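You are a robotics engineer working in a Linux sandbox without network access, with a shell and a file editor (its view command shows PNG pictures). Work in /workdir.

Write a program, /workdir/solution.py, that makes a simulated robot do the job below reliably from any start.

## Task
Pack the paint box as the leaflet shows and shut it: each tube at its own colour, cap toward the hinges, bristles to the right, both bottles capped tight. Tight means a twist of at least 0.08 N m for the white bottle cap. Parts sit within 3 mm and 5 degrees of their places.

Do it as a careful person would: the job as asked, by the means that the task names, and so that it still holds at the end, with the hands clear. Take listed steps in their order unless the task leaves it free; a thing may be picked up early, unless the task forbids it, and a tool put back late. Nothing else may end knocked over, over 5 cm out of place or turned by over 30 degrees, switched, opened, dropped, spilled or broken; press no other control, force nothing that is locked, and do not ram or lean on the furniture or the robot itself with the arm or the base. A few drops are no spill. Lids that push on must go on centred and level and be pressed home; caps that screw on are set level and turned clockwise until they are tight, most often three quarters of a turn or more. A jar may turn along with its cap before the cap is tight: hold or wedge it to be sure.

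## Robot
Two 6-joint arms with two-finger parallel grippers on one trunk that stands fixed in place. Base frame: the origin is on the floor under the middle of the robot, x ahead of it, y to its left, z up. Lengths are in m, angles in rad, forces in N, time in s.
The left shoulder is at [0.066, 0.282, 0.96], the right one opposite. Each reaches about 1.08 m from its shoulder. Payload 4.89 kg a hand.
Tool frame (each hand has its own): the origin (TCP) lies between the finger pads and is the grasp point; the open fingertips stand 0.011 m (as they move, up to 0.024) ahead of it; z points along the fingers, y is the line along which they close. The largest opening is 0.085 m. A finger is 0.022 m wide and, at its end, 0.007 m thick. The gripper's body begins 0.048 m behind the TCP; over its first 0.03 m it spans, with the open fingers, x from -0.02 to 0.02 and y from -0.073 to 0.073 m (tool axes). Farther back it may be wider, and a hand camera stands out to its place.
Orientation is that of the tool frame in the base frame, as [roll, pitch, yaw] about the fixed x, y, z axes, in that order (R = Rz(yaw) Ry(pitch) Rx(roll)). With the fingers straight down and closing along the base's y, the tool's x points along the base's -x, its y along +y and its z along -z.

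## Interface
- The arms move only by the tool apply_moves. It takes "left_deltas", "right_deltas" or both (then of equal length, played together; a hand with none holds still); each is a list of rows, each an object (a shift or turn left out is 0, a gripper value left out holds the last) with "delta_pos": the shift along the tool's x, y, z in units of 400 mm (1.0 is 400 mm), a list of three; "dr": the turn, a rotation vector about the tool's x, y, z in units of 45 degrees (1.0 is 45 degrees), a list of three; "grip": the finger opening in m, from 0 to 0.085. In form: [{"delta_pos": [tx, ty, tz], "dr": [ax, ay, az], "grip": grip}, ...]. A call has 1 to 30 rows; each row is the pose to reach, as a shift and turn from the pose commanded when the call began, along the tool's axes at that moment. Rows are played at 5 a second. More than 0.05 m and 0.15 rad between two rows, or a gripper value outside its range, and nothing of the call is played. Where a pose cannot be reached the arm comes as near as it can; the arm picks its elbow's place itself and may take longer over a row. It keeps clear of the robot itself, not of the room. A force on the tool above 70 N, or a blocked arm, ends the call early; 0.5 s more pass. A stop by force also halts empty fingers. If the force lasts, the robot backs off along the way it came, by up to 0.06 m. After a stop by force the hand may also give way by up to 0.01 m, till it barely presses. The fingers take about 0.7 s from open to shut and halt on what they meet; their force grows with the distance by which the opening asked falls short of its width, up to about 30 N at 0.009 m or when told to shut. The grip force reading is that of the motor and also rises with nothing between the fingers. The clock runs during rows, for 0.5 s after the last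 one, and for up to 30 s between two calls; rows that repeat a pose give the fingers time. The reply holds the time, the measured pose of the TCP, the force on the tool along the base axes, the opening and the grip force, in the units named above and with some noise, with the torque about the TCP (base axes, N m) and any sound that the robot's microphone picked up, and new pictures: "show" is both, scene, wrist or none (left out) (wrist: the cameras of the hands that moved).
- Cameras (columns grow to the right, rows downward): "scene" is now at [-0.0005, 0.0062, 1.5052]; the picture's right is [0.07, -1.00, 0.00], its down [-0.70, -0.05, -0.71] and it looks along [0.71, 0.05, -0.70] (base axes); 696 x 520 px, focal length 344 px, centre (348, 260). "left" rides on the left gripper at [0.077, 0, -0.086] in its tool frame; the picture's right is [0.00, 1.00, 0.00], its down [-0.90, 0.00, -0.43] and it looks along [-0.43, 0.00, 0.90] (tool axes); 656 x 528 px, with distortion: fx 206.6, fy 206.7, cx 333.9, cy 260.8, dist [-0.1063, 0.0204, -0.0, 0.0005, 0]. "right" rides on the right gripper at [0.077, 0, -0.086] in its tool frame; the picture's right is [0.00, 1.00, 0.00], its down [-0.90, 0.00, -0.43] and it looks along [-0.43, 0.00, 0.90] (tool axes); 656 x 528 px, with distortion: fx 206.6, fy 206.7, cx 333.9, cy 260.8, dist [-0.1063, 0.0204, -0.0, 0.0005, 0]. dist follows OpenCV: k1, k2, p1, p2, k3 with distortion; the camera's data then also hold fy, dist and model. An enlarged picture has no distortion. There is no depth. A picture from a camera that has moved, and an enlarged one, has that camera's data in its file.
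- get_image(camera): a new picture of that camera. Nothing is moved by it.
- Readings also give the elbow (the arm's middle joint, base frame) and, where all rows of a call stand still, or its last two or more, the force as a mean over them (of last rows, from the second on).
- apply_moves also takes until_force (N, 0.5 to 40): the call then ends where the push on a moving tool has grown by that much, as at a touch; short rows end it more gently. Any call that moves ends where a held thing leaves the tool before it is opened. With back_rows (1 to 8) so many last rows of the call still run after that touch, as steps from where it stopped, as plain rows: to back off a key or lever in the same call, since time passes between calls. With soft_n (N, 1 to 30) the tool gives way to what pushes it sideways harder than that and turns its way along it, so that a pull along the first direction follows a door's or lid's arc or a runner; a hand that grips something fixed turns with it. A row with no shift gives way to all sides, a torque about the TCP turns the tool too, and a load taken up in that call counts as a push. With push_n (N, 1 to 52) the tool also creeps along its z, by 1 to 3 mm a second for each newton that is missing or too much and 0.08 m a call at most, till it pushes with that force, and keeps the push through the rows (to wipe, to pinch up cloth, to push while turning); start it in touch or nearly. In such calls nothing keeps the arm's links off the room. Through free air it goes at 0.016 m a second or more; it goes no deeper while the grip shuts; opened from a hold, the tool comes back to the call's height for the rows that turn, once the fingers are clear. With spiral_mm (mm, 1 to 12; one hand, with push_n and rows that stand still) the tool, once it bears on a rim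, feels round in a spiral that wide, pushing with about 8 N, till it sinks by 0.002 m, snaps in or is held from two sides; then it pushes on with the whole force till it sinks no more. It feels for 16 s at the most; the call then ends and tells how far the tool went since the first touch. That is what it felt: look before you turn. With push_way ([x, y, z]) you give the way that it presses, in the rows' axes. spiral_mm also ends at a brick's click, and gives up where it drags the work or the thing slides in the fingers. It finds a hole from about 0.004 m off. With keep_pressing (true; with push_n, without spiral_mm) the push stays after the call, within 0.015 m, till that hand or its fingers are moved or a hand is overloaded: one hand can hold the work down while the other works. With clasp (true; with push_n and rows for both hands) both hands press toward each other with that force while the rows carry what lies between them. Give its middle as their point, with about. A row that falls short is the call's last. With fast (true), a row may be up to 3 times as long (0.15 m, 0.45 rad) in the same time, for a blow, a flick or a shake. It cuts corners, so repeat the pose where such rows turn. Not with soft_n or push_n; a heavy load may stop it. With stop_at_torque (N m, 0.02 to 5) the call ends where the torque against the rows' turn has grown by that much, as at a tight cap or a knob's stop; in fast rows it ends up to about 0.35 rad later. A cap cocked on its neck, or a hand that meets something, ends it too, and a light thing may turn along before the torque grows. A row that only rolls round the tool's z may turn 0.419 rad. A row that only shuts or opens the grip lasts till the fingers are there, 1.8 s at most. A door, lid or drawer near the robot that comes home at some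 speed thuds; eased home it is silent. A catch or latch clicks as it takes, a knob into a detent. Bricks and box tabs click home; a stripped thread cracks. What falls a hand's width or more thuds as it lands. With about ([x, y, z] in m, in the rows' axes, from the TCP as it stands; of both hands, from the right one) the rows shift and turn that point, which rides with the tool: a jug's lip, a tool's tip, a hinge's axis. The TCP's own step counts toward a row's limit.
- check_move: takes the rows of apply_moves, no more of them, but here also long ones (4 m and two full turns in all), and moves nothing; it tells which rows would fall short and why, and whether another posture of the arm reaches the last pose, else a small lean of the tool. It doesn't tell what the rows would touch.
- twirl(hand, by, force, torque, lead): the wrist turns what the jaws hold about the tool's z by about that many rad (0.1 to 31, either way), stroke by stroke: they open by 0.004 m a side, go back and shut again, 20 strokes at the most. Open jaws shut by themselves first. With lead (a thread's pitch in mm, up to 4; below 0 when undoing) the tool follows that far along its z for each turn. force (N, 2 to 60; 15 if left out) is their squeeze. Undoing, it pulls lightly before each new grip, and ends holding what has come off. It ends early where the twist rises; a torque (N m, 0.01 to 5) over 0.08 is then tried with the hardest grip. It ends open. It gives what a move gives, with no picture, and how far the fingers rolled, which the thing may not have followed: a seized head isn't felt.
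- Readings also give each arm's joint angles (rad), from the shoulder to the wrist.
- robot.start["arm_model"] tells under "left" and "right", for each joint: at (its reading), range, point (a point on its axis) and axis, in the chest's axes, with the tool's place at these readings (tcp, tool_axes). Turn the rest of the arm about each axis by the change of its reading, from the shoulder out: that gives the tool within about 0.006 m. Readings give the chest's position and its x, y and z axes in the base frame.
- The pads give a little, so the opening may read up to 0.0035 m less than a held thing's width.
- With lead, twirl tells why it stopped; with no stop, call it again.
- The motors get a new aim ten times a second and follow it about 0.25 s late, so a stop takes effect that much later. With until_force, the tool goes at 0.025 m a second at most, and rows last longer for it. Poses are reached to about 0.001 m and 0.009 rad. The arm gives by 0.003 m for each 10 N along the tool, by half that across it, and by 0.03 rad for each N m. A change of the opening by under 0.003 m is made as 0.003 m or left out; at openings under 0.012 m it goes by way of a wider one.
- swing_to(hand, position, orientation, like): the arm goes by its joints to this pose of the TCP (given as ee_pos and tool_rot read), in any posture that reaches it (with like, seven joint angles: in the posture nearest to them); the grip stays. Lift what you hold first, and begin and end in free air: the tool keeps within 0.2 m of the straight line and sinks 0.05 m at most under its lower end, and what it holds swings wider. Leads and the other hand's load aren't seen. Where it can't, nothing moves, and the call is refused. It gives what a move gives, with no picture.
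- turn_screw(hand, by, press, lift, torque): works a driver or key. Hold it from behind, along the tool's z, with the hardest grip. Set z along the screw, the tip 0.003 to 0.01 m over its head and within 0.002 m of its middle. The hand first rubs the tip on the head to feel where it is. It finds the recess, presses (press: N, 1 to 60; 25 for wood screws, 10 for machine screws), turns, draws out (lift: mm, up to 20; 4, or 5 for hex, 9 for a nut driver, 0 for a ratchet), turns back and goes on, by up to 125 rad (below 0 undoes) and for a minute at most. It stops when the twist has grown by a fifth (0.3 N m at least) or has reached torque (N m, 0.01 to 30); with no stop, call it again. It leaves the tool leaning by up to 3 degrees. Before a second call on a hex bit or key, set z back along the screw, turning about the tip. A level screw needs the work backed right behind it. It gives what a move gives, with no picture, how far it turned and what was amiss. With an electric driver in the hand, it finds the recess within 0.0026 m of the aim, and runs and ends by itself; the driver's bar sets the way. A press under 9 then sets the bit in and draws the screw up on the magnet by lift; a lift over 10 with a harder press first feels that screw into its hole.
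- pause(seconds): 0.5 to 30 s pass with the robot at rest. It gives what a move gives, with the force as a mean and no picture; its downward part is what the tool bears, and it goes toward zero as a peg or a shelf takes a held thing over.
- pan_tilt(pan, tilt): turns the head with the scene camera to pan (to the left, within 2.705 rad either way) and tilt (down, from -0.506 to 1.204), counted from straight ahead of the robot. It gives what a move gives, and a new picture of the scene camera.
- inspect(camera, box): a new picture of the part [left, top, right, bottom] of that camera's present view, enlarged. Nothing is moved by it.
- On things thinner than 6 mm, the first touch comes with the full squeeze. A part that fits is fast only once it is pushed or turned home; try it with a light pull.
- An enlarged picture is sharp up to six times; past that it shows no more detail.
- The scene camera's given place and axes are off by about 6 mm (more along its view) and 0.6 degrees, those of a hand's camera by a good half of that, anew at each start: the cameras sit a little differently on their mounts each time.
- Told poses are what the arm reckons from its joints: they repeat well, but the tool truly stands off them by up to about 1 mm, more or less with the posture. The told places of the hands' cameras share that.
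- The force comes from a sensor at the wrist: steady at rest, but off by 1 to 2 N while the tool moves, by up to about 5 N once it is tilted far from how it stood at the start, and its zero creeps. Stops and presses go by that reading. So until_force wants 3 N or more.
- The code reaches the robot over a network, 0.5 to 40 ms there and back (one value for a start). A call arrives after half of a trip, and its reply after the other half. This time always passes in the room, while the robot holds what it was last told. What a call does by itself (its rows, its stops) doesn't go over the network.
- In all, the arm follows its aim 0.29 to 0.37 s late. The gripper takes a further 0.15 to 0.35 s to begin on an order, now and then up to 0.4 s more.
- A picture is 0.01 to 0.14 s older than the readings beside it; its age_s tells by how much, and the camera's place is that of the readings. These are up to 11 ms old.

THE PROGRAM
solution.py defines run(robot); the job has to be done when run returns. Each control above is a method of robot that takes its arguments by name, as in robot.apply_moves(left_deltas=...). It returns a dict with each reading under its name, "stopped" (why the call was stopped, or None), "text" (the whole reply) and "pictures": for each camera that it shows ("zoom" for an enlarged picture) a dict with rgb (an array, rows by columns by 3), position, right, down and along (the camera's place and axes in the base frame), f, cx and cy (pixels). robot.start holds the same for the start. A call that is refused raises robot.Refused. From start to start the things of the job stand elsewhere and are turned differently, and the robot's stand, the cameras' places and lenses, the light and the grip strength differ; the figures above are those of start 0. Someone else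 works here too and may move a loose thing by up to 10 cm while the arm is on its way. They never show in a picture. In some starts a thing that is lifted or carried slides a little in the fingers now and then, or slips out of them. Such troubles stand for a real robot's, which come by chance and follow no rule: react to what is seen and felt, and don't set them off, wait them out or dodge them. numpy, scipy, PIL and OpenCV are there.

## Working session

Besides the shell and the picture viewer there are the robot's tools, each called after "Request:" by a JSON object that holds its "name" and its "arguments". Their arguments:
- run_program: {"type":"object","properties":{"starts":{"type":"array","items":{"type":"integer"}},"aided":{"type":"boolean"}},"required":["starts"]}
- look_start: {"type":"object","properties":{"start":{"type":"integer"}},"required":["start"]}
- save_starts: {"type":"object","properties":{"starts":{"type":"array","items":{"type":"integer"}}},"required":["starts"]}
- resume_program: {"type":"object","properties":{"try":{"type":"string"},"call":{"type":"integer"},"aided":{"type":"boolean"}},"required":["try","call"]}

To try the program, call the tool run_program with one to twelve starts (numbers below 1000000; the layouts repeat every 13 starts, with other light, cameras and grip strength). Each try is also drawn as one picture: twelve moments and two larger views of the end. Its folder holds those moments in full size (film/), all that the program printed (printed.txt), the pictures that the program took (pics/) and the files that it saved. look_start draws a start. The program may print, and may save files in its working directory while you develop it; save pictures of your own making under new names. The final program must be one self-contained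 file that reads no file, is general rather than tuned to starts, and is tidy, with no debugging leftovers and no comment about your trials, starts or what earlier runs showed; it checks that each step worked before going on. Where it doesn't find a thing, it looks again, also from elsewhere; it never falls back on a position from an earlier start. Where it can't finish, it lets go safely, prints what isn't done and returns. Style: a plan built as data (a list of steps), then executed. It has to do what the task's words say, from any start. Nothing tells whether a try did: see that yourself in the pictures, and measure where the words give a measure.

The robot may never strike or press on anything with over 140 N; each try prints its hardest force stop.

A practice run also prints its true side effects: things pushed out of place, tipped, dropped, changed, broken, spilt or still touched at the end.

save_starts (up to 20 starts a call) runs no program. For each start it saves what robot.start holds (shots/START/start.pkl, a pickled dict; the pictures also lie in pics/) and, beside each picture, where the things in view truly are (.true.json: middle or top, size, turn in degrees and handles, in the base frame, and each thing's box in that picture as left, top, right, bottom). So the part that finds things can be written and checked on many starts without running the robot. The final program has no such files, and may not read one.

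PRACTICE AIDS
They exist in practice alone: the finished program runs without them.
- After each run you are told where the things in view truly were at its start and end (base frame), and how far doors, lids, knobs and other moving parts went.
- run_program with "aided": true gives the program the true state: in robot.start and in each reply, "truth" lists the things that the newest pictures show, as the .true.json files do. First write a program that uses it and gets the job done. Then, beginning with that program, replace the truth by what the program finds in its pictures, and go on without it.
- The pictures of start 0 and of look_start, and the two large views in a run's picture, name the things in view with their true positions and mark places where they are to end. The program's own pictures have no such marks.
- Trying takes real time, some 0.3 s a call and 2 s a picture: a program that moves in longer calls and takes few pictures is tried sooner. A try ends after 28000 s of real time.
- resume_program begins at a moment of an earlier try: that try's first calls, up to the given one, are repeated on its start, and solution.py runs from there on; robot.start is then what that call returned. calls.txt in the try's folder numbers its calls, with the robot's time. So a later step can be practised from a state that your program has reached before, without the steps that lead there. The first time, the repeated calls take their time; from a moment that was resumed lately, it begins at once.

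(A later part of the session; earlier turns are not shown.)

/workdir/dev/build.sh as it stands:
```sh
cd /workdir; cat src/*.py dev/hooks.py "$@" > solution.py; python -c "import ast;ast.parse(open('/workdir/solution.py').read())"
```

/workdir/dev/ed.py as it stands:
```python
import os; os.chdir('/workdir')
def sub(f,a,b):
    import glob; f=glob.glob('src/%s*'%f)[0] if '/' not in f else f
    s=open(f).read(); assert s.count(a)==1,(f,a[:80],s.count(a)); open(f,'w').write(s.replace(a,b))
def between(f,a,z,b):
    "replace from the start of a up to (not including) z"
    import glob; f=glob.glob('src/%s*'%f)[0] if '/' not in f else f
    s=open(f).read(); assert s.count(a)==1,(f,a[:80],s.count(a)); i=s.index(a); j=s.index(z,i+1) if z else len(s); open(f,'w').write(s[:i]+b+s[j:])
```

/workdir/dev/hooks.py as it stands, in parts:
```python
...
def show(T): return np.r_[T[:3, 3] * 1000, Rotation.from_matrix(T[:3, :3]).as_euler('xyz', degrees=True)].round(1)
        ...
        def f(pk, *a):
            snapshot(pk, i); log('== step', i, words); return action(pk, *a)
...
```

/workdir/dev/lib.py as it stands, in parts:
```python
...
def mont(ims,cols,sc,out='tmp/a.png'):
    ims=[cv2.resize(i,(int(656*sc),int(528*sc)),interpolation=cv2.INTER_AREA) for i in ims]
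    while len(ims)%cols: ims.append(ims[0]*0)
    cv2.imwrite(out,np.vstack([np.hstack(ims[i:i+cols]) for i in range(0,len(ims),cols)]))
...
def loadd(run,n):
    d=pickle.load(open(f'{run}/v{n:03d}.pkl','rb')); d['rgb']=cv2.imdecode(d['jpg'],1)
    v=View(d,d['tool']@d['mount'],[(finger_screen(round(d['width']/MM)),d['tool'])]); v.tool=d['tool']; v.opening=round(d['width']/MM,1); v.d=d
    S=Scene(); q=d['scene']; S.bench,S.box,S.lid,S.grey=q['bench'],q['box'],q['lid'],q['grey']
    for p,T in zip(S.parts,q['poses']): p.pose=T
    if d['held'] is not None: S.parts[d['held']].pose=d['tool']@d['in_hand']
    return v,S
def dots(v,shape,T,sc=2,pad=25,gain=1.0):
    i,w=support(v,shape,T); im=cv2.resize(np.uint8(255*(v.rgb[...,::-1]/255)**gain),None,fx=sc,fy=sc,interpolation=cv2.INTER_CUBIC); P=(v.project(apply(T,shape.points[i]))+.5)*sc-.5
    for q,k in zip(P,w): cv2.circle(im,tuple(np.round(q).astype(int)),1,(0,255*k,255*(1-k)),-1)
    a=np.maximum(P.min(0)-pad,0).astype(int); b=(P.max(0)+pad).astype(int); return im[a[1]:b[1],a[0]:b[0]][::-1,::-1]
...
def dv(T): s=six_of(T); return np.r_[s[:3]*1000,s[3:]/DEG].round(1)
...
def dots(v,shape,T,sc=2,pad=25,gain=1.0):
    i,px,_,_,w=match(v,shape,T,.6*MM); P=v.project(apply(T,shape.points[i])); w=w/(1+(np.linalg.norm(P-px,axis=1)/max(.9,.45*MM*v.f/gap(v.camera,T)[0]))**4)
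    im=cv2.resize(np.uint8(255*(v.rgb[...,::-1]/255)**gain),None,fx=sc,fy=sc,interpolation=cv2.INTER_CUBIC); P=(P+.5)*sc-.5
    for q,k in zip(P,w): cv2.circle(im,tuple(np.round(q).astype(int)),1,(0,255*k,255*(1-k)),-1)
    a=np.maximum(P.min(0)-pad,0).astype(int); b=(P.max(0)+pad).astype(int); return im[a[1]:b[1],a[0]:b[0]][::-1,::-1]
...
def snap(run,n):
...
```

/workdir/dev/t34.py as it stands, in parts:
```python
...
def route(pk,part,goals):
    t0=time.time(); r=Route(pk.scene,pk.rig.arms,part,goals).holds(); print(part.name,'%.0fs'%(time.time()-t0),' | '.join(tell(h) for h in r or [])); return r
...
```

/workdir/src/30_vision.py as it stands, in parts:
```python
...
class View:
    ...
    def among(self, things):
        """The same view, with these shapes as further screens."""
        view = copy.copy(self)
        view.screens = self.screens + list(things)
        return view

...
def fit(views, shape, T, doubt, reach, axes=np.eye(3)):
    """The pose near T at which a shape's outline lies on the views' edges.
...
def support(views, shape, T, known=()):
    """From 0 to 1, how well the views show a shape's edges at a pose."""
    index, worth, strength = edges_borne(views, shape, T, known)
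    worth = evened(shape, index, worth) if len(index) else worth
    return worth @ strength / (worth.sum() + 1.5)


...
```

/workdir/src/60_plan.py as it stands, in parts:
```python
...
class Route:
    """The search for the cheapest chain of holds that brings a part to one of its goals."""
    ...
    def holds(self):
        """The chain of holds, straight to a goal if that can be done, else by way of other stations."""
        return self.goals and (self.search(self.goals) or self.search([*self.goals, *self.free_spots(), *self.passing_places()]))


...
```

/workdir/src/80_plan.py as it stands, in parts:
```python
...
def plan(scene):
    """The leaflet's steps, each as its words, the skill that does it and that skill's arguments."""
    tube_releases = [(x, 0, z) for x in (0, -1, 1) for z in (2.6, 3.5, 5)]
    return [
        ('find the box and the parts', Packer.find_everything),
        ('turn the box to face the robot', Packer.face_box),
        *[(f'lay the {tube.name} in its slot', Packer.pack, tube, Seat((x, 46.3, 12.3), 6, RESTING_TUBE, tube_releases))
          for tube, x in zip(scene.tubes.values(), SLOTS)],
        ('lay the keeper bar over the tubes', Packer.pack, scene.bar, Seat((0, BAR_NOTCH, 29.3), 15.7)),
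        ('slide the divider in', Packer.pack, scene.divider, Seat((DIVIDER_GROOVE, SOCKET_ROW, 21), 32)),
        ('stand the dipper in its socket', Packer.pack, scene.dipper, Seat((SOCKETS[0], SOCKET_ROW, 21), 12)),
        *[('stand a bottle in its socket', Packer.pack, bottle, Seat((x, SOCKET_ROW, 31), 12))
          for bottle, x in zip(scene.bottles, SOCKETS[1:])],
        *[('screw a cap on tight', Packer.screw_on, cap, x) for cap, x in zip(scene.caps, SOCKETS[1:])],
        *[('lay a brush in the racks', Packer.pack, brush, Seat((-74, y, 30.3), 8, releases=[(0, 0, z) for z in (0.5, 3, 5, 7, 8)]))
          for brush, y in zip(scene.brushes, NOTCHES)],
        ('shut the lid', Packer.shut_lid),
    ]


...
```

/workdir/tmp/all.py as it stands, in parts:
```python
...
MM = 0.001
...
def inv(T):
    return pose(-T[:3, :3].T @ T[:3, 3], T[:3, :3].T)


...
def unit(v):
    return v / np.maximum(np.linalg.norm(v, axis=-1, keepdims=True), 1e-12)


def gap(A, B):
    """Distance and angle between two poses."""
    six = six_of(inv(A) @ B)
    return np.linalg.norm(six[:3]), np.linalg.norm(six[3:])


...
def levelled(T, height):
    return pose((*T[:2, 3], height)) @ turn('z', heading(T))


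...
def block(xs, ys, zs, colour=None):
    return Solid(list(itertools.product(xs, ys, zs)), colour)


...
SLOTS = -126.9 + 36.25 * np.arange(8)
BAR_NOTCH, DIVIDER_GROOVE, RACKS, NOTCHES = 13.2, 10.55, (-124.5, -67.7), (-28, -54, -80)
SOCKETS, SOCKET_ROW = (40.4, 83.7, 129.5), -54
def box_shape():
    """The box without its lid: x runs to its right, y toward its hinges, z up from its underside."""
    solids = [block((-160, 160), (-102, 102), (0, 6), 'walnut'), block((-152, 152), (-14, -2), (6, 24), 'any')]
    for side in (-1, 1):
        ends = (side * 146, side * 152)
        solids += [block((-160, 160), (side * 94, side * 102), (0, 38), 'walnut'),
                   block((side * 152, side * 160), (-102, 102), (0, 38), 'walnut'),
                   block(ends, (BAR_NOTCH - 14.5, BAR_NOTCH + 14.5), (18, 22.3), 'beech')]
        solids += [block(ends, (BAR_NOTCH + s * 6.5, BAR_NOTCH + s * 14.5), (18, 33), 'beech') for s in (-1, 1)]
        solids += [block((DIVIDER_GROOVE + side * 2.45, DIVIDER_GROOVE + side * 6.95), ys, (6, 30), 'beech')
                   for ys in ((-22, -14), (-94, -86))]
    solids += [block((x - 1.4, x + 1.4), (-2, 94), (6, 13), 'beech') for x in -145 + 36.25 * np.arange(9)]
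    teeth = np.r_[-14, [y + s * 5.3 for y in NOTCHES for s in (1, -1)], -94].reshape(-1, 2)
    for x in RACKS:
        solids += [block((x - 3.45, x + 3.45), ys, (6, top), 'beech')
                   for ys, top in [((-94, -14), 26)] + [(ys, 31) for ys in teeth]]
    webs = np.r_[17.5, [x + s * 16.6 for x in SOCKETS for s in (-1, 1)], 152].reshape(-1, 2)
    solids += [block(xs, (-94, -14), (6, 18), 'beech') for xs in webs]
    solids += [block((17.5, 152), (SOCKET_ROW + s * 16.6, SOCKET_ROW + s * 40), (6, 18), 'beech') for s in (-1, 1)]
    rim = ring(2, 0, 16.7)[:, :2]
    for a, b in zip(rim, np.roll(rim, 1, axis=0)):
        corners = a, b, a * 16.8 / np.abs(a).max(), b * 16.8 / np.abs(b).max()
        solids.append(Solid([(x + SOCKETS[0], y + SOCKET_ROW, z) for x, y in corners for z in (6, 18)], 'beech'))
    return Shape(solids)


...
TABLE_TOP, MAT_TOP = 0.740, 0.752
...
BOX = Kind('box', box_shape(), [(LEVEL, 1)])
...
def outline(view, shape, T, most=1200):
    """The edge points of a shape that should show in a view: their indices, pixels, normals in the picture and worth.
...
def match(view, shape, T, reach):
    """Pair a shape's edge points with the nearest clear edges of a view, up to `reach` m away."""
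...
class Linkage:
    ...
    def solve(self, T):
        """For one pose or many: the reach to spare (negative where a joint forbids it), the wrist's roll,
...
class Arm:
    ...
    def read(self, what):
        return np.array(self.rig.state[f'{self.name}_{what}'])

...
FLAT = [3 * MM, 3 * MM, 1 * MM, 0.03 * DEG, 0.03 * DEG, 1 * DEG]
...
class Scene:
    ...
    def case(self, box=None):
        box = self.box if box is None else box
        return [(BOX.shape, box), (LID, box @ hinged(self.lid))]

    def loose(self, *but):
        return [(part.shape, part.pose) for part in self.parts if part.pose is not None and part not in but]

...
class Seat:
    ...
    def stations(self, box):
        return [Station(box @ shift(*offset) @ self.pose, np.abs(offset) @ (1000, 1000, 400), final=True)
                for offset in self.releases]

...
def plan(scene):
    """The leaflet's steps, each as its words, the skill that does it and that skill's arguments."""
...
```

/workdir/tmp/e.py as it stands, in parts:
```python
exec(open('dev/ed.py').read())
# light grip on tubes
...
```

View /workdir/runs/027_start26/film.png

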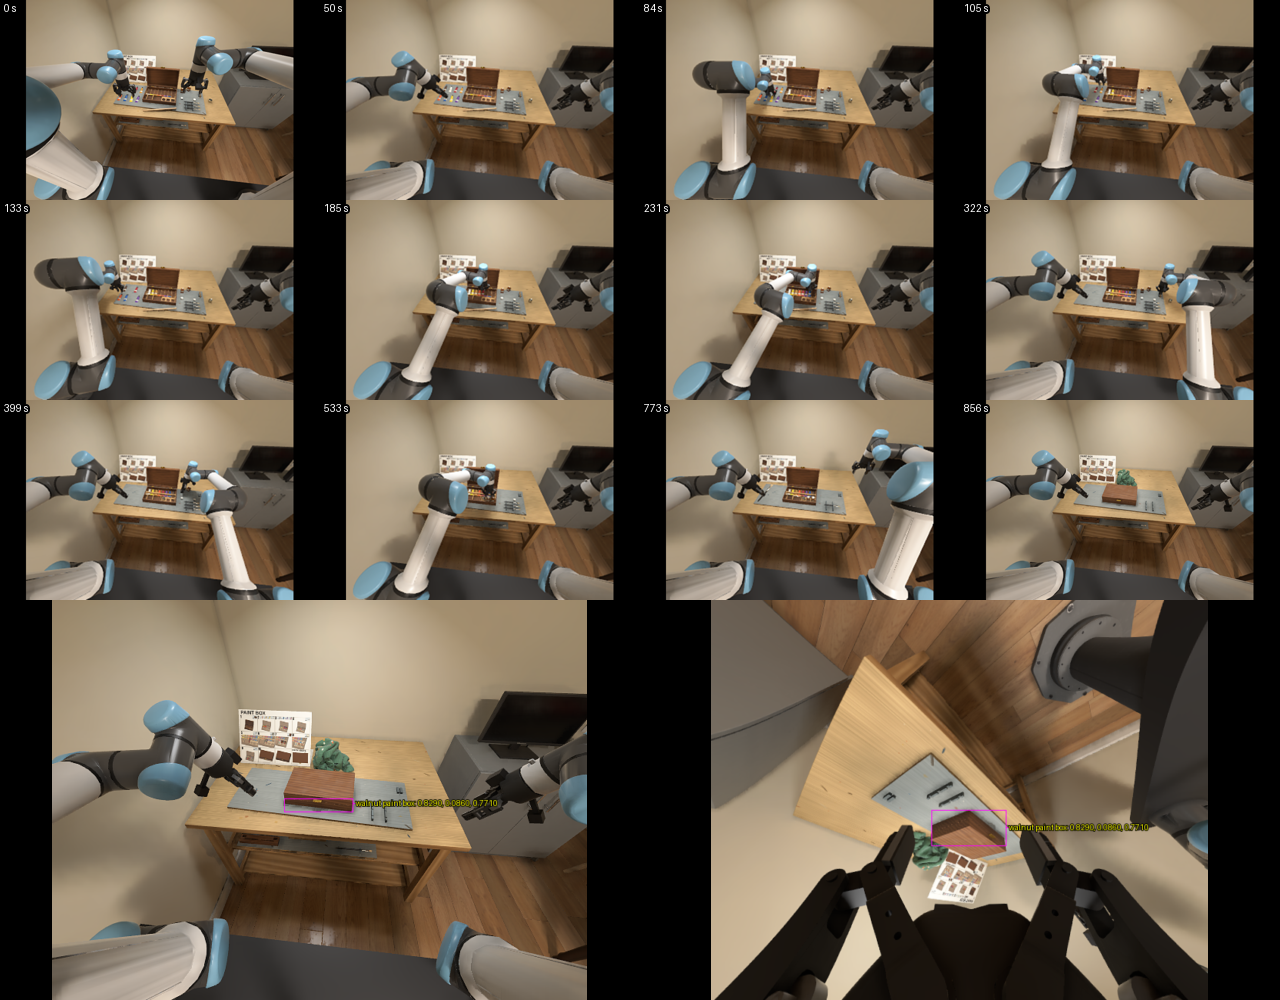

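```bash
cd /workdir && cat > tmp/t.py <<'E'
exec(open('dev/lib.py').read())
ims=[]
for n in (13,15,20,25):
    v,S=loadd('runs/027_start26',n); vv=v.among(S.case()[1:]+S.loose()); T=fit([vv],BOX.shape,levelled(S.box,MAT_TOP),FLAT,3*MM); print(n,support([vv],BOX.shape,T),support([vv],BOX.shape,S.box),dv(inv(S.box)@T))
    ims.append(dots(vv,BOX.shape,T,1,700))
mont(ims,2,1)
E
python tmp/t.py; cat src/30_vision.py
```

```text
13 0.5229570582975203 0.4436040017188961 [ 0.4 -0.9  0.4 -0.   0.  -0.4]
15 0.3986722297516129 0.32841699357213167 [-0.6 -0.4  0.9  0.   0.  -0.2]
20 0.3951974530368455 0.3684323083674167 [-0.4 -0.4  0.8  0.   0.  -0.2]
25 0.4289552108789162 0.3917807811668172 [-0.6 -0.1  0.6 -0.   0.  -0.1]


# ---------------------------------------------------------------------------------- pictures

def tints(rgb):
    """Colours as brightness, red over green and green over blue, all as logarithms."""
    return np.log(rgb.astype(np.float32) + 10) @ np.float32([[0.35, 1, 0], [0.45, -1, 1], [0.2, 0, -1]])


class View:
    """An enlarged picture with its camera, and with what hides things in it."""

    def __init__(self, picture, camera, screens=()):
        self.rgb, self.camera, self.screens = picture['rgb'], camera, list(screens)
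        self.f, self.centre = picture['f'], np.array([picture['cx'], picture['cy']]) - 0.5
        self.size = np.array(self.rgb.shape[1::-1])
        self.tints = tints(cv2.GaussianBlur(self.rgb, (0, 0), 0.8))
        self.tones = cv2.GaussianBlur(np.sqrt(self.rgb.astype(np.float32) + 4), (0, 0), 0.9)

    def project(self, points, camera=None):
        local = apply(inv(self.camera if camera is None else camera), points)
        return local[..., :2] / np.maximum(local[..., 2:], 1e-3) * self.f + self.centre

    def rays(self, pixels):
        flat = (np.asarray(pixels, float) - self.centre) / self.f
        return np.concatenate([flat, np.ones_like(flat[..., :1])], axis=-1) @ self.camera[:3, :3].T

    def lift(self, pixels, height):
        """Where the rays through these pixels come down to a height."""
        rays = self.rays(pixels)
        return self.camera[:3, 3] + rays * (height - self.camera[2, 3]) / np.minimum(rays[..., 2:], -1e-3)

    def inside(self, pixels, border=3):
        return np.all((pixels > border) & (pixels < self.size - 1 - border), axis=-1)

    def among(self, things):
        """The same view, with these shapes as further screens."""
        view = copy.copy(self)
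        view.screens = self.screens + list(things)
        return view

    def open_to(self, points):
        """Which points are in the picture and behind none of its screens."""
        free = self.inside(self.project(points))
        for shape, T in self.screens:
            if free.any():
                eye = apply(inv(T), self.camera[:3, 3])
                free[free] = shape.cast(eye, apply(inv(T), points[free]) - eye)[0] > 0.997
        return free

    def uncovered(self, things):
        """A mask of the picture that is 0 on and just round these shapes, and 1 elsewhere."""
        mask = np.ones(self.rgb.shape[:2], np.float32)
        for shape, T in things:
            for solid in shape.solids:
                corners = np.clip(self.project(apply(T, solid.corners)), -9000, 9000)
                cv2.fillConvexPoly(mask, cv2.convexHull(np.int32(corners.round())), 0)
        return cv2.erode(mask, np.ones((5, 5)))


def sample(image, pixels):
    pixels = pixels.astype(np.float32)
    return cv2.remap(image, pixels[..., 0], pixels[..., 1], cv2.INTER_LINEAR, borderMode=cv2.BORDER_REPLICATE)


def outline(view, shape, T, most=1200):
    """The edge points of a shape that should show in a view: their indices, pixels, normals in the picture and worth.

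    A crease is worth less than a silhouette, and nothing if it is too close to one to be told from it.
    """
    eye = apply(inv(T), view.camera[:3, 3])
    rays = shape.points - eye
    face_a, face_b = np.sum(rays * shape.side_a, axis=1) < 0, np.sum(rays * shape.side_b, axis=1) < 0
    index = np.flatnonzero((face_a != face_b) | (face_a & shape.crease))
    index = index[view.inside(view.project(apply(T, shape.points[index])))]
    index = index[::1 + len(index) // (3 * most)]
    if len(index) == 0:
        return index, np.zeros((0, 2)), np.zeros((0, 2)), np.zeros(0)
    rays, across = rays[index], unit(np.cross(rays[index], shape.tangents[index]))
    length = np.linalg.norm(rays, axis=1)
    beside = [rays + across * step for size in (0.25 * MM, 3.5 * length[:, None] / view.f) for step in (size, -size)]
    reach, which, normal = (np.stack(np.split(found, 4)) for found in shape.cast(eye, np.vstack(beside)))
    depth = (np.minimum(reach[:2], 9) - 1) * length
    colours = np.array([solid.colour for solid in shape.solids] + ['nothing'])[which]
    crease = (colours[0] != colours[1]) | (np.sum(normal[0] * normal[1], axis=1) < 0.88)
    silhouette = np.abs(depth[0] - depth[1]) > 3 * MM
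    keep = (depth.min(0) > -2.5 * MM) & (depth.max(0) > -0.6 * MM) & (silhouette | crease & (which.min(0) >= 0))
    if keep.any():
        keep[keep] = view.open_to(apply(T, shape.points[index[keep]]))
    index = index[keep]
    pixels = view.project(apply(T, shape.points[index]))
    along = unit(view.project(apply(T, shape.points[index] + shape.tangents[index] * MM)) - pixels)
    return index, pixels, along[:, ::-1] * (1, -1), np.where(silhouette, 1.0, 0.6)[keep]


def evened(shape, index, worth):
    """The worth of edge points, raised for those that run in a direction in which few do."""
    ways = np.abs(shape.tangents[index]).argmax(1)
    return worth / np.sqrt(np.bincount(ways, worth)[ways])


def match(view, shape, T, reach):
    """Pair a shape's edge points with the nearest clear edges of a view, up to `reach` m away."""
    index, pixels, normals, worth = outline(view, shape, T)
    if len(index) == 0:
        return index, pixels, normals, worth, worth
    depth = apply(inv(view.camera) @ T, shape.points[index])[:, 2]
    span = max(2.5, reach * view.f / np.median(depth))
    steps = np.arange(-np.ceil(span) - 2, np.ceil(span) + 3)
    line = pixels[:, None] + steps[:, None] * normals[:, None]
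    aside = normals[:, None, ::-1] * (1.5, -1.5)
    tones = (sample(view.tones, line) + sample(view.tones, line + aside) + sample(view.tones, line - aside)) / 3
    slope = np.linalg.norm(tones[:, 2:] - tones[:, :-2], axis=2) / 2
    peak = (slope[:, 1:-1] >= slope[:, :-2]) & (slope[:, 1:-1] > slope[:, 2:])
    merit = peak * np.sqrt(slope[:, 1:-1]) * np.exp(-0.7 * (steps[2:-2] / span) ** 2)
    best, rows = merit.argmax(1) + 1, np.arange(len(index))
    before, top, after = (slope[rows, best + k] for k in (-1, 0, 1))
    offset = steps[best + 1] + np.clip(0.5 * (before - after) / np.minimum(before - 2 * top + after, -1e-6), -1, 1)
    strength = top ** 2 / (top ** 2 + 0.25 ** 2) * (merit.max(1) > 0)
    return index, pixels + offset[:, None] * normals, normals, worth, strength


def likeliest(views, shape, T, frame, spans):
    """The pose near T at which a shape's outline meets the most edges, within spans along and about a frame's axes."""
    lever = np.linalg.norm(apply(inv(frame) @ T, shape.corners), axis=1).max()
    steps = np.repeat([0.6 * MM, 0.8 * MM / lever], 3)
    counts = np.minimum(np.array(spans) // steps, 16).astype(int)
    grid = np.array(list(itertools.product(*[np.linspace(-1, 1, 2 * count + 1) * (count > 0) for count in counts])))
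    turns, shifts = Rotation.from_rotvec(grid[:, 3:] * spans[3:]).as_matrix(), grid[:, None, :3] * spans[:3]
    score = np.zeros(len(grid))
    for view in views:
        index, _, normals, worth = outline(view, shape, T)
        if len(index):
            worth, few = evened(shape, index, worth), slice(None, None, 1 + len(index) // 160)
            moved = apply(frame, apply(inv(frame) @ T, shape.points[index[few]]) @ turns.transpose(0, 2, 1) + shifts)
            pixels, across = view.project(moved), normals[few] * max(1.0, 0.4 * MM * view.f / gap(view.camera, T)[0])
            for rows in np.array_split(np.arange(len(grid)), 1 + len(grid) // 9000):
                rise = sample(view.tones, pixels[rows] + across) - sample(view.tones, pixels[rows] - across)
                rise = np.einsum('ijk,ijk->ij', rise, rise)
                score[rows] += rise / (rise + 1) @ worth[few]
    best = np.argmax(score * (1 - 0.06 * np.sum(grid ** 2, axis=1)) - 1e-9 * np.abs(grid).sum(1))
    return frame @ nudge(grid[best] * spans) @ inv(frame) @ T


def sight_planes(view, shape, T, reach):
    """A shape's edge points, the planes through the camera and the edges seen near them, and their weights."""
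    index, pixels, normals, worth, strength = match(view, shape, T, reach)
    planes = unit(np.c_[normals, -np.sum(normals * (pixels - view.centre), axis=1) / view.f])
    return shape.points[index], planes, worth * strength


def robust_step(slopes, misses, weights, reach, x, doubt):
    """One Gauss-Newton step that pays little heed to edges far off, with x held to zero within its doubt."""
    weights = weights / (1 + (misses / (0.5 * reach)) ** 2) ** 2 / (0.6 * MM) ** 2
    stiffness = slopes.T @ (slopes * weights[:, None]) + np.diag(np.square(doubt, dtype=float) ** -1)
    return x - np.linalg.solve(stiffness, slopes.T @ (misses * weights) + x / np.square(doubt))


def fit(views, shape, T, doubt, reach, axes=np.eye(3)):
    """The pose near T at which a shape's outline lies on the views' edges.

    doubt tells how far T may be off along and about the given axes; edges are first sought within reach.
    """
    anchor = pose(T[:3, 3], axes)
    local, x = inv(anchor) @ T, np.zeros(6)
    for reach in np.geomspace(reach, 0.6 * MM, 2 + int(np.log(reach / (0.6 * MM)) / 0.45)):
        points, planes, levels, weights = [], [], [], []
        for view in views:
            seen, normals, weight = sight_planes(view, shape, anchor @ nudge(x) @ local, reach)
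            camera = inv(anchor) @ view.camera
            points.append(apply(local, seen))
            planes.append(normals @ camera[:3, :3].T)
            levels.append(planes[-1] @ camera[:3, 3])
            weights.append(weight)
        points, planes, levels, weights = map(np.concatenate, (points, planes, levels, weights))
        for _ in range(4):
            moved = apply(nudge(x), points)
            slopes = np.c_[planes, np.cross(moved - x[:3], planes)]
            x = robust_step(slopes, np.sum(moved * planes, axis=1) - levels, weights, reach, x, doubt)
    return anchor @ nudge(x) @ local


BOX_SPANS = [20 * MM, 20 * MM, 0, 0, 0, 2.5 * DEG]


def calibrate(views, pads, box):
    """Where a camera sits on its hand, from its views of the box and one of the finger pads."""
    fingers = pad_shape(pads.opening)
    sights = [(view, BOX.shape, 0.1, 0.01) for view in views] + [(pads, fingers, 1.0, 0.0015)]
    doubt = np.r_[0.02, 0.02, 0.001, 0.001, 0.001, 0.1, 0.004, 0.004, 0.007, 0.007, 0.007, 0.007]

    def placed(view, x):
        return view.tool if view is pads else box @ nudge(x[:6])

    def misses(x):
        return np.concatenate([np.sum(apply(inv(view.tool @ MOUNT @ nudge(x[6:])) @ placed(view, x), points) * planes, axis=1)
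                               for view, points, planes, _ in pairs])

    offsets = np.mgrid[-4:5:4, -4:5:4, -12:13:4].reshape(3, -1).T * MM @ MOUNT[:3, :3].T
    trials = [fit([pads], fingers, pads.tool @ shift(*offset), [0.005] * 3 + [1e-5] * 3, 2.5 * MM) for offset in offsets]
    seeming = max(trials, key=lambda T: support([pads], fingers, T))
    x = np.r_[np.zeros(6), six_of(inv(MOUNT) @ inv(seeming) @ pads.tool @ MOUNT)]
    for view in views:
        view.camera = view.tool @ MOUNT @ nudge(x[6:])
    box = likeliest(views, BOX.shape, box, box, BOX_SPANS)
    for reach in np.array([5, 4, 3, 2.5, 2, 1.5, 1, 0.7, 0.6]) * MM:
        pairs = []
        for view, shape, worth, farthest in sights:
            view.camera = view.tool @ MOUNT @ nudge(x[6:])
            points, planes, weights = sight_planes(view, shape, placed(view, x), min(reach, farthest))
            pairs.append((view, points, planes, weights * worth))
        for _ in range(3):
            now = misses(x)
            slopes = np.stack([(misses(x + 1e-6 * way) - now) / 1e-6 for way in np.eye(12)], axis=1)
            x = robust_step(slopes, now, np.concatenate([pair[3] for pair in pairs]), reach, x, doubt)
    return MOUNT @ nudge(x[6:])


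def surface_tints(view, shape, T, most=400):
    """The colours that a view shows on a shape's faces, with the names of the colours due there."""
    pixels = view.project(apply(T, shape.corners))
    low, high = np.maximum(pixels.min(0), 0), np.minimum(pixels.max(0), view.size)
    if np.any(high <= low):
        return np.zeros((0, 3)), np.zeros(0, str)
    step = max(1.0, np.sqrt(np.prod(high - low) / (4 * most)))
    pixels = np.mgrid[low[0]:high[0]:step, low[1]:high[1]:step].reshape(2, -1).T
    eye, rays = view.camera[:3, 3], view.rays(pixels)
    reach, which, normal = shape.cast(apply(inv(T), eye), rays @ T[:3, :3])
    keep = (which >= 0) & (np.sum(normal * unit(rays @ T[:3, :3]), axis=1) < -0.35)
    keep[keep] = view.open_to(eye + rays[keep] * reach[keep, None])
    columns, rows = pixels[keep].round().astype(int).T
    names = np.array([solid.colour for solid in shape.solids])[which[keep]]
    outward = np.sum(normal[keep] * apply(inv(T), eye + rays[keep] * reach[keep, None]), axis=1) > 0
    return view.tints[rows, columns], np.where((names == 'steel') & outward, 'mirror', names)


def edges_borne(views, shape, T, known=()):
    """The worth of each edge point that a shape should show at a pose, and from 0 to 1 how well the views show it.

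    Points that fall on the outlines of known things tell nothing, and are left out.
    """
    borne = []
    for view, others in itertools.zip_longest(views, known):
        index, pixels, normals, worth, strength = match(view, shape, T, 0.6 * MM)
        points = apply(T, shape.points[index])
        miss, scale = np.linalg.norm(view.project(points) - pixels, axis=1), view.f / gap(view.camera, T)[0]
        strength = strength / (1 + (miss / max(0.9, 0.45 * MM * scale)) ** 4)
        telling = np.ones(len(index), bool)
        if others is not None:
            apart = (view.project(points)[:, None] - others[0]) / scale
            telling = ~np.any((np.abs(normals @ others[1].T) > 0.9) & (np.linalg.norm(apart, axis=2) < 3.5 * MM)
                              & (np.abs(np.sum(apart * others[1], axis=2)) < 1.5 * MM), axis=1)
        borne.append((index[telling], worth[telling], strength[telling]))
    return map(np.concatenate, zip(*borne))


def outlines(view, things):
    """The pixels and normals of the edges that these things should show in a view."""
    return [np.vstack(column) for column in zip(*[outline(view, shape, T)[1:3] for shape, T in things])]


def support(views, shape, T, known=()):
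    """From 0 to 1, how well the views show a shape's edges at a pose."""
    index, worth, strength = edges_borne(views, shape, T, known)
    worth = evened(shape, index, worth) if len(index) else worth
    return worth @ strength / (worth.sum() + 1.5)


def explained(views, shape, T):
    """How many of the views' edges a shape explains at a pose, bold ones twice, less a fine for those that are not there."""
    _, worth, strength = edges_borne(views, shape, T)
    return worth @ (strength + strength / (6 - 5 * strength) - 0.6)
```

View /workdir/tmp/a.png

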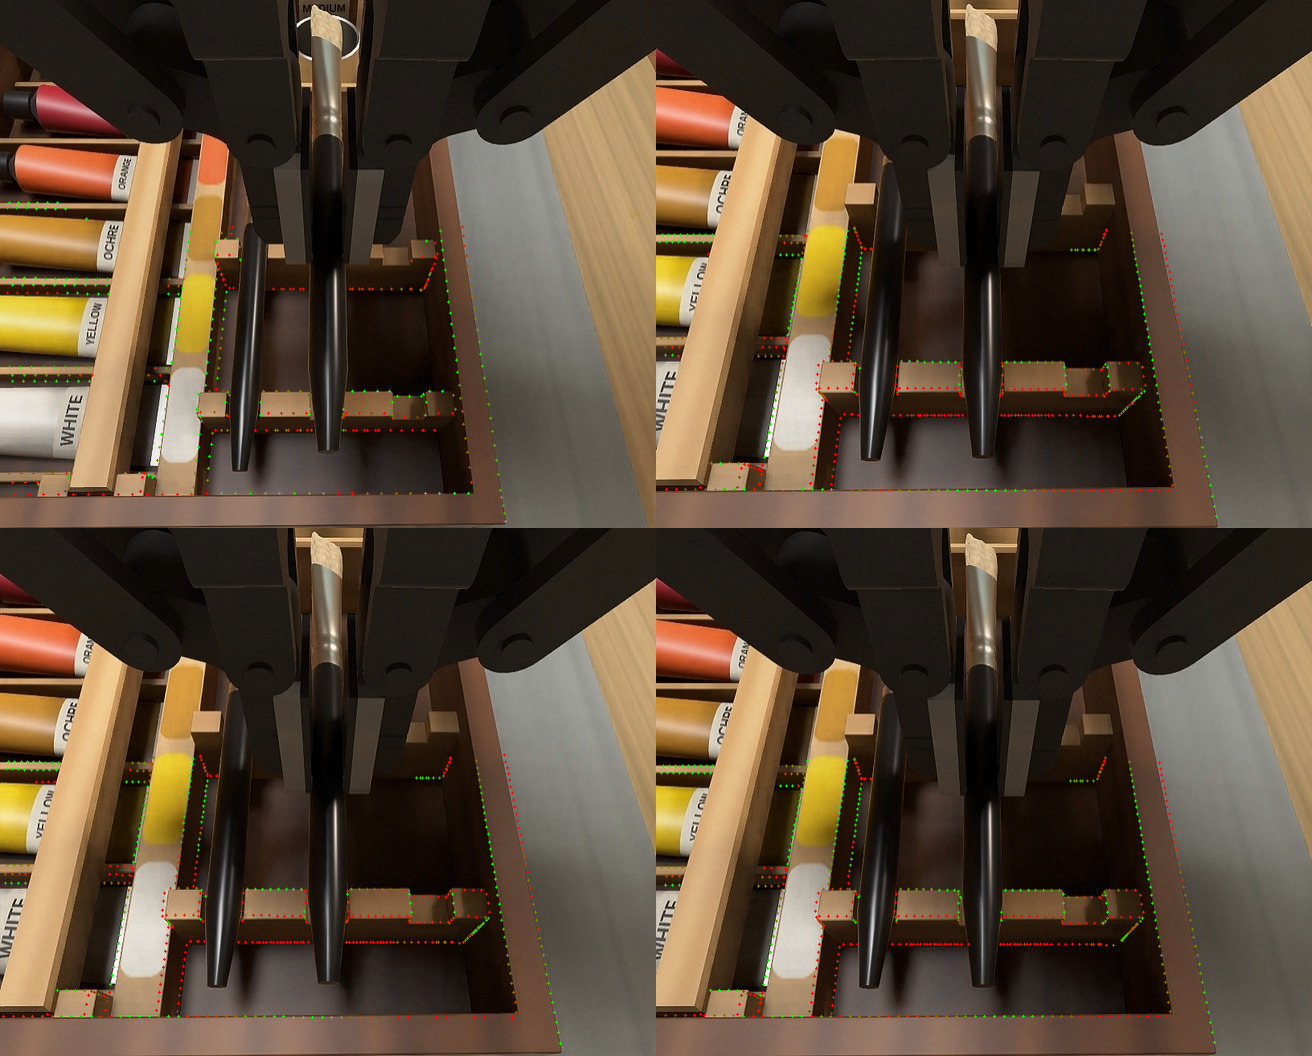

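```bash
cd /workdir && cat > tmp/t.py <<'E'
exec(open('dev/lib.py').read())
# residuals of box edges, grouped by edge, solved for 2-D offsets
rows={}
sh=BOX.shape
runs=['027_start26','022_start38','022_start37','021_start21','021_start24','021_start25','021_start16']
cnt=0
for r in runs:
    fs=sorted(glob.glob(f'runs/{r}/v*.pkl'))
    ns=[int(f[-7:-4]) for f in fs]
    ns=ns if r.startswith('027') else ns[8::3]
    for n in ns:
        v,S=loadd('runs/'+r,n)
        if S.box is None or gap(v.camera,S.box)[0]>0.33 or v.f<330: continue
        vv=v.among(S.case()[1:]+S.loose())
        if len(outline(vv,sh,S.box)[0])<150: continue
        T=fit([vv],sh,levelled(S.box,MAT_TOP),FLAT,2*MM)
        if support([vv],sh,T)<0.38: continue
        i,px,nr,w,st=match(vv,sh,T,1.6*MM); cnt+=1
        planes=unit(np.c_[nr,-np.sum(nr*(px-v.centre),axis=1)/v.f]); C=inv(T)@v.camera
        pl=planes@C[:3,:3].T; miss=np.sum((sh.points[i]-C[:3,3])*pl,axis=1)
        for k,p,m,s in zip(i,pl,miss,st):
            ax=np.abs(sh.tangents[k]).argmax(); key=(ax,)+tuple(np.round(np.delete(sh.points[k],ax)*1000,1))
            if s>.6: rows.setdefault(key,[]).append(np.r_[np.delete(p,ax),m*1000,cnt])
print(cnt)
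for key in sorted(rows):
    a=np.array(rows[key])
    if len(a)<120: continue
    x=np.zeros(2)
    for sc in (1.5,1,.7,.5,.4,.4):
        w=1/(1+((a[:,2]+a[:,:2]@x)/sc)**2)**2; H=a[:,:2].T@(a[:,:2]*w[:,None])+np.eye(2)*.01*w.sum(); x=-np.linalg.solve(H,a[:,:2].T@(a[:,2]*w))
    if np.abs(x).max()>.35: print('xyz'[key[0]],[float(k) for k in key[1:]],len(a),len(set(a[:,3])),x.round(2),'in %.2f'%w.mean(),np.linalg.eigvalsh(H/w.sum()).round(2))
E
time python tmp/t.py
```

```text
120
x [-1.3, 33.0] 138 57 [-0.63 -0.21] in 0.65 [0.07 0.95]
x [94.0, 13.0] 177 55 [0.21 0.72] in 0.80 [0.03 0.99]
y [-152.0, 38.0] 2024 47 [-0.47 -0.25] in 0.57 [0.16 0.86]
y [-146.4, 13.0] 892 34 [0.38 0.57] in 0.73 [0.06 0.96]
y [-128.0, 6.0] 678 20 [-0.91 -0.49] in 0.58 [0.02 1.  ]
y [-128.0, 26.0] 299 36 [-0.98  0.2 ] in 0.47 [0.19 0.83]
y [-128.0, 31.0] 573 38 [-1.06  0.16] in 0.67 [0.21 0.81]
y [-110.2, 13.0] 1345 50 [0.19 0.46] in 0.78 [0.15 0.87]
y [-71.2, 6.0] 482 20 [-0.91  0.41] in 0.48 [0.02 1.  ]
y [-71.2, 26.0] 126 27 [-0.77 -0.15] in 0.68 [0.22 0.8 ]
y [-71.2, 31.0] 311 31 [-0.77 -0.06] in 0.69 [0.3  0.72]
y [-64.2, 26.0] 143 25 [ 0.18 -0.49] in 0.61 [0.14 0.88]
y [-1.4, 6.0] 444 22 [-0.04 -0.49] in 0.77 [0.05 0.97]
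y [37.6, 6.0] 482 20 [ 0.03 -0.45] in 0.52 [0.03 0.99]
y [73.9, 6.0] 413 15 [-0.12 -0.58] in 0.54 [0.02 1.  ]
y [146.0, 18.0] 178 21 [-0.72  1.36] in 0.32 [0.03 0.99]
y [146.4, 13.0] 741 33 [-0.38  0.56] in 0.72 [0.05 0.97]
y [152.0, 38.0] 1370 39 [0.44 0.03] in 0.56 [0.1  0.92]
z [-160.0, 102.0] 241 7 [-0.69 -0.32] in 0.65 [0.02 1.  ]
z [-146.0, -1.3] 183 39 [ 0.15 -0.46] in 0.52 [0.36 0.66]
real	0m18.561s
user	0m34.909s
sys	0m0.370s
```

```bash
cd /workdir && python - <<'E'
exec(open('dev/ed.py').read())
sub('25',"(-124.5, -67.7)","(-125, -68)")
sub('25',"block((x - 3.45, x + 3.45), ys","block((x - 4, x + 4), ys")
sub('25',"block((side * 152, side * 160), (-102, 102), (0, 38), 'walnut')","block((side * 152.4, side * 160), (-102, 102), (0, 38), 'walnut')")
sub('25',"(-2, 94), (6, 13), 'beech')","(-2, 94), (6, 13.4), 'beech')")
sub('25',"block((-152, 152), (-14, -2), (6, 24), 'any')","block((-153, 153), (-14, -2), (6, 24), 'any')")
sub('25',"ends = (side * 146, side * 152)","ends = (side * 146, side * 153)")
sub('25',"for s in (-1, 1)], 152].reshape","for s in (-1, 1)], 153].reshape")
sub('25',"block((17.5, 152), (SOCKET_ROW","block((17.5, 153), (SOCKET_ROW")
E
time python tmp/t.py; cat > tmp/t1.py <<'E'
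exec(open('dev/lib.py').read())
for n in (13,15,20,25):
    v,S=loadd('runs/027_start26',n); vv=v.among(S.case()[1:]+S.loose()); T=fit([vv],BOX.shape,levelled(S.box,MAT_TOP),FLAT,3*MM); print(n,support([vv],BOX.shape,T),support([vv],BOX.shape,S.box),dv(inv(S.box)@T))
E
python tmp/t1.py; grep -c "False" runs/02[12]*/log.txt; grep "box v.* False" runs/02[12]*/log.txt
```

```text
120
x [-94.0, 18.0] 429 16 [0.14 0.38] in 0.78 [0.06 0.96]
x [-1.3, 33.0] 176 58 [-0.6  -0.23] in 0.72 [0.07 0.95]
x [94.0, 13.4] 176 54 [0.05 0.65] in 0.78 [0.03 0.99]
y [-146.4, 13.4] 881 35 [0.43 0.48] in 0.70 [0.06 0.96]
y [-110.2, 13.4] 1336 50 [0.21 0.39] in 0.78 [0.16 0.86]
y [143.6, 6.0] 552 30 [-0.37  0.15] in 0.67 [0.04 0.98]
y [146.0, 18.0] 189 22 [-0.8   1.07] in 0.29 [0.03 0.99]
y [146.4, 13.4] 739 33 [-0.5   0.58] in 0.69 [0.05 0.97]
z [-160.0, 102.0] 232 7 [-0.56 -0.22] in 0.67 [0.03 0.99]
z [-146.0, -1.3] 185 38 [ 0.04 -0.45] in 0.55 [0.4  0.62]
13 0.6330042347861912 0.5233604369879336 [ 0.3 -0.6  0.3 -0.   0.  -0.2]
15 0.5440366219572561 0.4543157081384164 [-0.3  0.   0.2  0.  -0.   0.1]
20 0.535490435982312 0.470858413888647 [-0.1  0.1  0.1  0.  -0.   0.1]
25 0.5463490967887202 0.48412567347834934 [-0.4  0.4  0.2  0.  -0.   0.1]
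runs/021_start16/log.txt:3
runs/021_start21/log.txt:8
runs/021_start24/log.txt:0
runs/021_start25/log.txt:2
runs/022_start26/log.txt:2
runs/022_start29/log.txt:0
runs/022_start37/log.txt:2
runs/022_start38/log.txt:0
runs/021_start21/log.txt:  228/116   box v26 False [0. 0. 0. 0. 0. 0.]
runs/021_start21/log.txt:  242/125   box v30 False [0. 0. 0. 0. 0. 0.]
runs/021_start25/log.txt:  202/100   box v20 False [0. 0. 0. 0. 0. 0.]
runs/021_start25/log.txt:  216/109   box v24 False [0. 0. 0. 0. 0. 0.]
real	0m17.776s
user	0m34.154s
sys	0m0.226s
```

```bash
cd /workdir && cat > tmp/t2.py <<'E'
__name__='x'; exec(open('dev/t34.py').read())
for r in ('022_start37','022_start26','022_start29','021_start21'):
  pk=snap(r,2); S=pk.scene; out=[]
  for step in plan(S)[2:10]:
      h=Route(S,pk.rig.arms,step[2],step[3].stations(S.box)).holds(); out.append(h and (len(h),(inv(S.box@step[3].pose)@h[-1].part_pose)[:3,3].round(4)*1000,round(sum(k.cost for k in h),1))); step[2].pose=S.box@step[3].pose
  print(r,[(a,float(b[0].round(1)),float(b[2].round(1)),float(c)) for a,b,c in out])
E
for h in 13 13.4 13.9; do sed -i "s/(-2, 94), (6, [0-9.]*), 'beech')/(-2, 94), (6, $h), 'beech')/" src/25_shapes.py; echo $h; python tmp/t2.py; done
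```

```text
13
022_start37 [(2, 1.0, 2.6, 1.0), (2, -0.0, 2.6, 0.8), (2, 0.0, 2.6, 0.8), (2, 0.0, 2.6, 0.9), (2, -0.0, 2.6, 1.1), (2, -0.0, 2.6, 1.3), (2, 0.0, 2.6, 1.7), (2, -1.0, 2.6, 2.4)]
022_start26 [(2, 1.0, 2.6, 0.9), (2, 0.0, 2.6, 0.8), (2, 0.0, 2.6, 0.8), (2, -0.0, 2.6, 0.8), (2, -0.0, 2.6, 0.8), (2, 0.0, 2.6, 0.9), (2, -0.0, 2.6, 0.9), (2, -1.0, 2.6, 1.4)]
022_start29 [(2, 1.0, 2.6, 0.9), (2, 0.0, 2.6, 0.8), (2, -0.0, 2.6, 0.8), (2, -0.0, 2.6, 0.8), (2, 0.0, 2.6, 0.9), (2, 0.0, 2.6, 1.1), (2, -0.0, 2.6, 1.4), (2, -1.0, 2.6, 2.2)]
13.4
022_start37 [(2, 1.0, 2.6, 1.0), (2, -0.0, 2.6, 0.8), (2, 0.0, 2.6, 0.9), (2, 0.0, 2.6, 1.0), (2, -0.0, 2.6, 1.2), (2, -0.0, 2.6, 1.4), (2, 0.0, 2.6, 1.8), (2, -1.0, 2.6, 2.5)]
022_start26 [(2, 1.0, 2.6, 1.0), (2, 0.0, 2.6, 0.8), (2, 0.0, 2.6, 0.8), (2, -0.0, 2.6, 0.8), (2, -0.0, 2.6, 0.8), (2, 0.0, 2.6, 0.9), (2, -0.0, 2.6, 1.0), (2, -1.0, 2.6, 1.5)]
022_start29 [(2, 1.0, 2.6, 1.0), (2, 0.0, 2.6, 0.8), (2, -0.0, 2.6, 0.8), (2, -0.0, 2.6, 0.8), (2, 0.0, 2.6, 1.0), (2, 0.0, 2.6, 1.2), (2, -0.0, 2.6, 1.5), (2, -1.0, 2.6, 2.3)]
13.9
022_start37 [(2, 1.0, 3.5, 1.0), (2, -0.0, 3.5, 0.7), (2, 0.0, 3.5, 0.7), (2, -0.0, 3.5, 0.8), (2, -0.0, 3.5, 1.0), (2, 0.0, 3.5, 1.2), (2, 0.0, 3.5, 1.7), (2, -1.0, 3.5, 2.4)]
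022_start26 [(2, 1.0, 3.5, 0.9), (2, 0.0, 3.5, 0.7), (2, 0.0, 3.5, 0.7), (2, -0.0, 3.5, 0.7), (2, -0.0, 3.5, 0.7), (2, 0.0, 3.5, 0.8), (2, -0.0, 3.5, 0.9), (2, -1.0, 3.5, 1.4)]
022_start29 [(2, 1.0, 3.5, 0.9), (2, 0.0, 3.5, 0.7), (2, 0.0, 3.5, 0.7), (2, 0.0, 3.5, 0.7), (2, 0.0, 3.5, 0.8), (2, 0.0, 3.5, 1.0), (2, 0.0, 3.5, 1.4), (2, -1.0, 3.5, 2.2)]Traceback (most recent call last):
  File "/workdir/tmp/t2.py", line 6, in <module>
    print(r,[(a,float(b[0].round(1)),float(b[2].round(1)),float(c)) for a,b,c in out])
                                                                        ^^^^^
TypeError: cannot unpack non-iterable NoneType object
Traceback (most recent call last):
  File "/workdir/tmp/t2.py", line 6, in <module>
    print(r,[(a,float(b[0].round(1)),float(b[2].round(1)),float(c)) for a,b,c in out])
                                                                        ^^^^^
TypeError: cannot unpack non-iterable NoneType object
Traceback (most recent call last):
  File "/workdir/tmp/t2.py", line 6, in <module>
    print(r,[(a,float(b[0].round(1)),float(b[2].round(1)),float(c)) for a,b,c in out])
                                                                        ^^^^^
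TypeError: cannot unpack non-iterable NoneType object
```

```bash
cd /workdir && sed -i "s/(-2, 94), (6, [0-9.]*), 'beech')/(-2, 94), (6, 13.7), 'beech')/" src/25_shapes.py && sed -i "s/for z in (2.6, 3.5, 5)\]/for z in (3, 3.8, 5)]/" src/80_plan.py && cat > tmp/t2.py <<'E'
__name__='x'; exec(open('dev/t34.py').read())
for r in ('021_start21','021_start25','022_start38'):
  pk=snap(r,2); S=pk.scene; out=[]; print(show(inv(S.bench)@S.box))
  for step in plan(S)[2:10]:
      print(show(step[2].pose),end=' '); h=route(pk,step[2],step[3].stations(S.box)); step[2].pose=S.box@step[3].pose
E
python tmp/t2.py; grep -n "== step\|TROUBLE" runs/021_start21/log.txt | cut -c1-150 | head -40
```

```text
[ -3.38 -20.65   0.     0.     0.     7.91]
[900.02 446.59 758.58   6.05  -0.98 -85.59] white tube 0s l(0.92,0.45) y4 l-1/-3 o12 c0.0 | l(0.86,0.25) y6 l1/-5 o3 c0.9
[759.14 389.22 757.52   7.32  -0.82 -86.49] yellow tube 0s l(0.78,0.39) y4 l-0/-9 o12 c0.1 | l(0.86,0.21) y6 l1/-10 o6 c0.7
[896.99 324.93 758.13   6.98  -0.89 -91.74] ochre tube 1s 
[762.47 511.43 757.5    7.76  -1.39 -96.58] orange tube 0s l(0.79,0.51) y-6 l-2/-10 o12 c0.1 | l(0.87,0.14) y6 l1/-10 o6 c0.7
[898.57 385.56 758.18   6.51  -0.94 -96.08] crimson tube 0s l(0.92,0.38) y-6 l-2/-8 o12 c0.1 | l(0.88,0.11) y6 l1/-10 o6 c0.7
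[757.7  328.31 757.05   7.97   0.6  -96.24] violet tube 0s l(0.78,0.33) y-6 l-1/-10 o12 c0.1 | l(0.88,0.07) y6 l1/-10 o6 c0.7
[760.79 450.51 757.14   7.27  -2.38 -91.51] blue tube 0s l(0.78,0.45) y-1 l-3/-9 o12 c0.1 | l(0.88,0.03) y6 l1/-10 o6 c0.7
[901.7  507.61 758.32   6.03  -2.65 -91.25] umber tube 0s l(0.92,0.51) y-1 l-3/-13 o12 c0.1 | l(0.89,-0.00) y6 l2/-15 o3 c1.1
[ -4.56 -25.88   0.     0.     0.     9.51]
[889.4  352.86 757.38   7.23  -1.54 -84.69] white tube 0s l(0.91,0.36) y5 l-1/-4 o12 c0.0 | l(0.85,0.16) y10 l1/-5 o3 c0.9
[749.81 291.07 757.01   7.23  -1.47 -84.83] yellow tube 0s l(0.77,0.29) y5 l-1/-9 o12 c0.1 | l(0.85,0.12) y10 l2/-10 o6 c0.7
[890.26 230.61 756.97   7.34  -0.32 -89.73] ochre tube 1s 
[749.24 413.02 757.48   7.18  -1.64 -94.78] orange tube 0s l(0.77,0.41) y-5 l-2/-9 o12 c0.1 | l(0.86,0.05) y10 l2/-10 o6 c0.7
[889.68 291.57 757.28   7.07  -0.98 -94.72] crimson tube 0s l(0.91,0.29) y-5 l-2/-9 o12 c0.1 | l(0.87,0.01) y10 l2/-10 o6 c0.7
[750.15 229.84 757.29   7.06  -1.43 -94.9 ] violet tube 0s l(0.77,0.23) y-5 l-3/-14 o12 c0.1 | l(0.88,-0.02) y10 l3/-15 o6 c0.8
[749.53 351.88 757.61   7.35  -1.34 -89.91] blue tube 0s l(0.77,0.35) y0 l-1/-19 o12 c0.3 | l(0.88,-0.06) y10 l3/-20 o6 c1.1
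[889.   413.78 757.54   7.18  -1.71 -89.86] umber tube 0s l(0.91,0.41) y1 l-2/-24 o12 c0.4 | l(0.89,-0.09) y10 l4/-25 o3 c1.8
[ 0.38  7.24 -1.5   0.   -0.03  0.14]
[890.34 349.99 758.63   7.9    0.   -84.79] white tube 0s l(0.91,0.35) y5 l0/-5 o12 c0.0 | l(0.90,0.14) y0 l-0/-5 o3 c0.9
[750.66 289.45 758.63   7.9    0.   -85.55] yellow tube 0s l(0.77,0.29) y4 l1/-10 o12 c0.1 | l(0.90,0.10) y0 l0/-10 o6 c0.7
[889.27 227.83 758.23   6.85   4.54 -89.11] ochre tube 0s l(0.91,0.23) y1 l5/-9 o12 c0.1 | l(0.90,0.07) y0 l0/-10 o6 c0.7
[751.44 411.66 758.63   7.9    0.   -94.92] orange tube 0s l(0.77,0.41) y-5 l-1/-15 o12 c0.2 | l(0.90,0.03) y0 l0/-15 o6 c0.8
[889.2  289.07 758.63   7.9    0.   -94.85] crimson tube 0s l(0.91,0.29) y-5 l-1/-15 o12 c0.2 | l(0.90,-0.00) y0 l0/-15 o6 c0.9
[750.66 228.77 756.94   7.1    5.36 -94.54] violet tube 0s l(0.77,0.22) y-5 l4/-20 o12 c0.3 | l(0.90,-0.04) y0 l0/-20 o6 c1.1
[751.33 350.56 758.63   7.9    0.   -91.1 ] blue tube 0s l(0.77,0.35) y-1 l-0/-25 o12 c0.4 | l(0.90,-0.08) y0 l0/-25 o6 c1.3
[889.98 410.85 758.63   7.9    0.   -89.6 ] umber tube 0s l(0.91,0.41) y0 l0/-30 o12 c0.6 | l(0.90,-0.11) y0 l0/-30 o3 c1.9
1:    0/0 == step 0 find the box and the parts
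4:   39/21 == step 1 turn the box to face the robot
84:  242/125 == step 2 lay the white tube in its slot
99:  279/149 == step 3 lay the yellow tube in its slot
114:  306/172 == step 4 lay the ochre tube in its slot
116:  306/172 TROUBLE there is no way to move the ochre tube [82, 84] [76, 84]
169:  480/256 == step 5 lay the orange tube in its slot
184:  510/280 == step 6 lay the crimson tube in its slot
199:  540/304 == step 7 lay the violet tube in its slot
214:  567/327 == step 8 lay the blue tube in its slot
229:  596/350 == step 9 lay the umber tube in its slot
244:  628/375 == step 10 lay the keeper bar over the tubes
259:  663/399 == step 11 slide the divider in
275:  703/426 == step 12 stand the dipper in its socket
290:  733/449 == step 13 stand a bottle in its socket
292:  733/449 TROUBLE there is no way to move the bottle [63, 75] [79, 75]
330:  835/507 == step 14 stand a bottle in its socket
346:  867/533 TROUBLE the bottle is not where it was [34, 34] [79, 79]
350:  876/540 == step 15 screw a cap on tight
353:  887/544 TROUBLE the cap is not where it was [24, 34] [50, 70]
379:  994/592 == step 16 screw a cap on tight
383: 1005/598 TROUBLE the cap is not where it was [4, 4] [4, 4]
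389: 1015/605 TROUBLE there is no way to move the cap [0, 3] [36, 16]
444: 1192/686 TROUBLE the cap did not go in [54, 71] [74, 78]
460: 1220/707 TROUBLE the cap did not go in [54, 71] [73, 73]
499: 1326/770 == step 17 lay a brush in the racks
518: 1365/799 == step 18 lay a brush in the racks
534: 1404/826 == step 19 lay a brush in the racks
550: 1442/852 == step 20 shut the lid
```

```bash
cd /workdir && sh dev/build.sh
```

```text
(no output)
```

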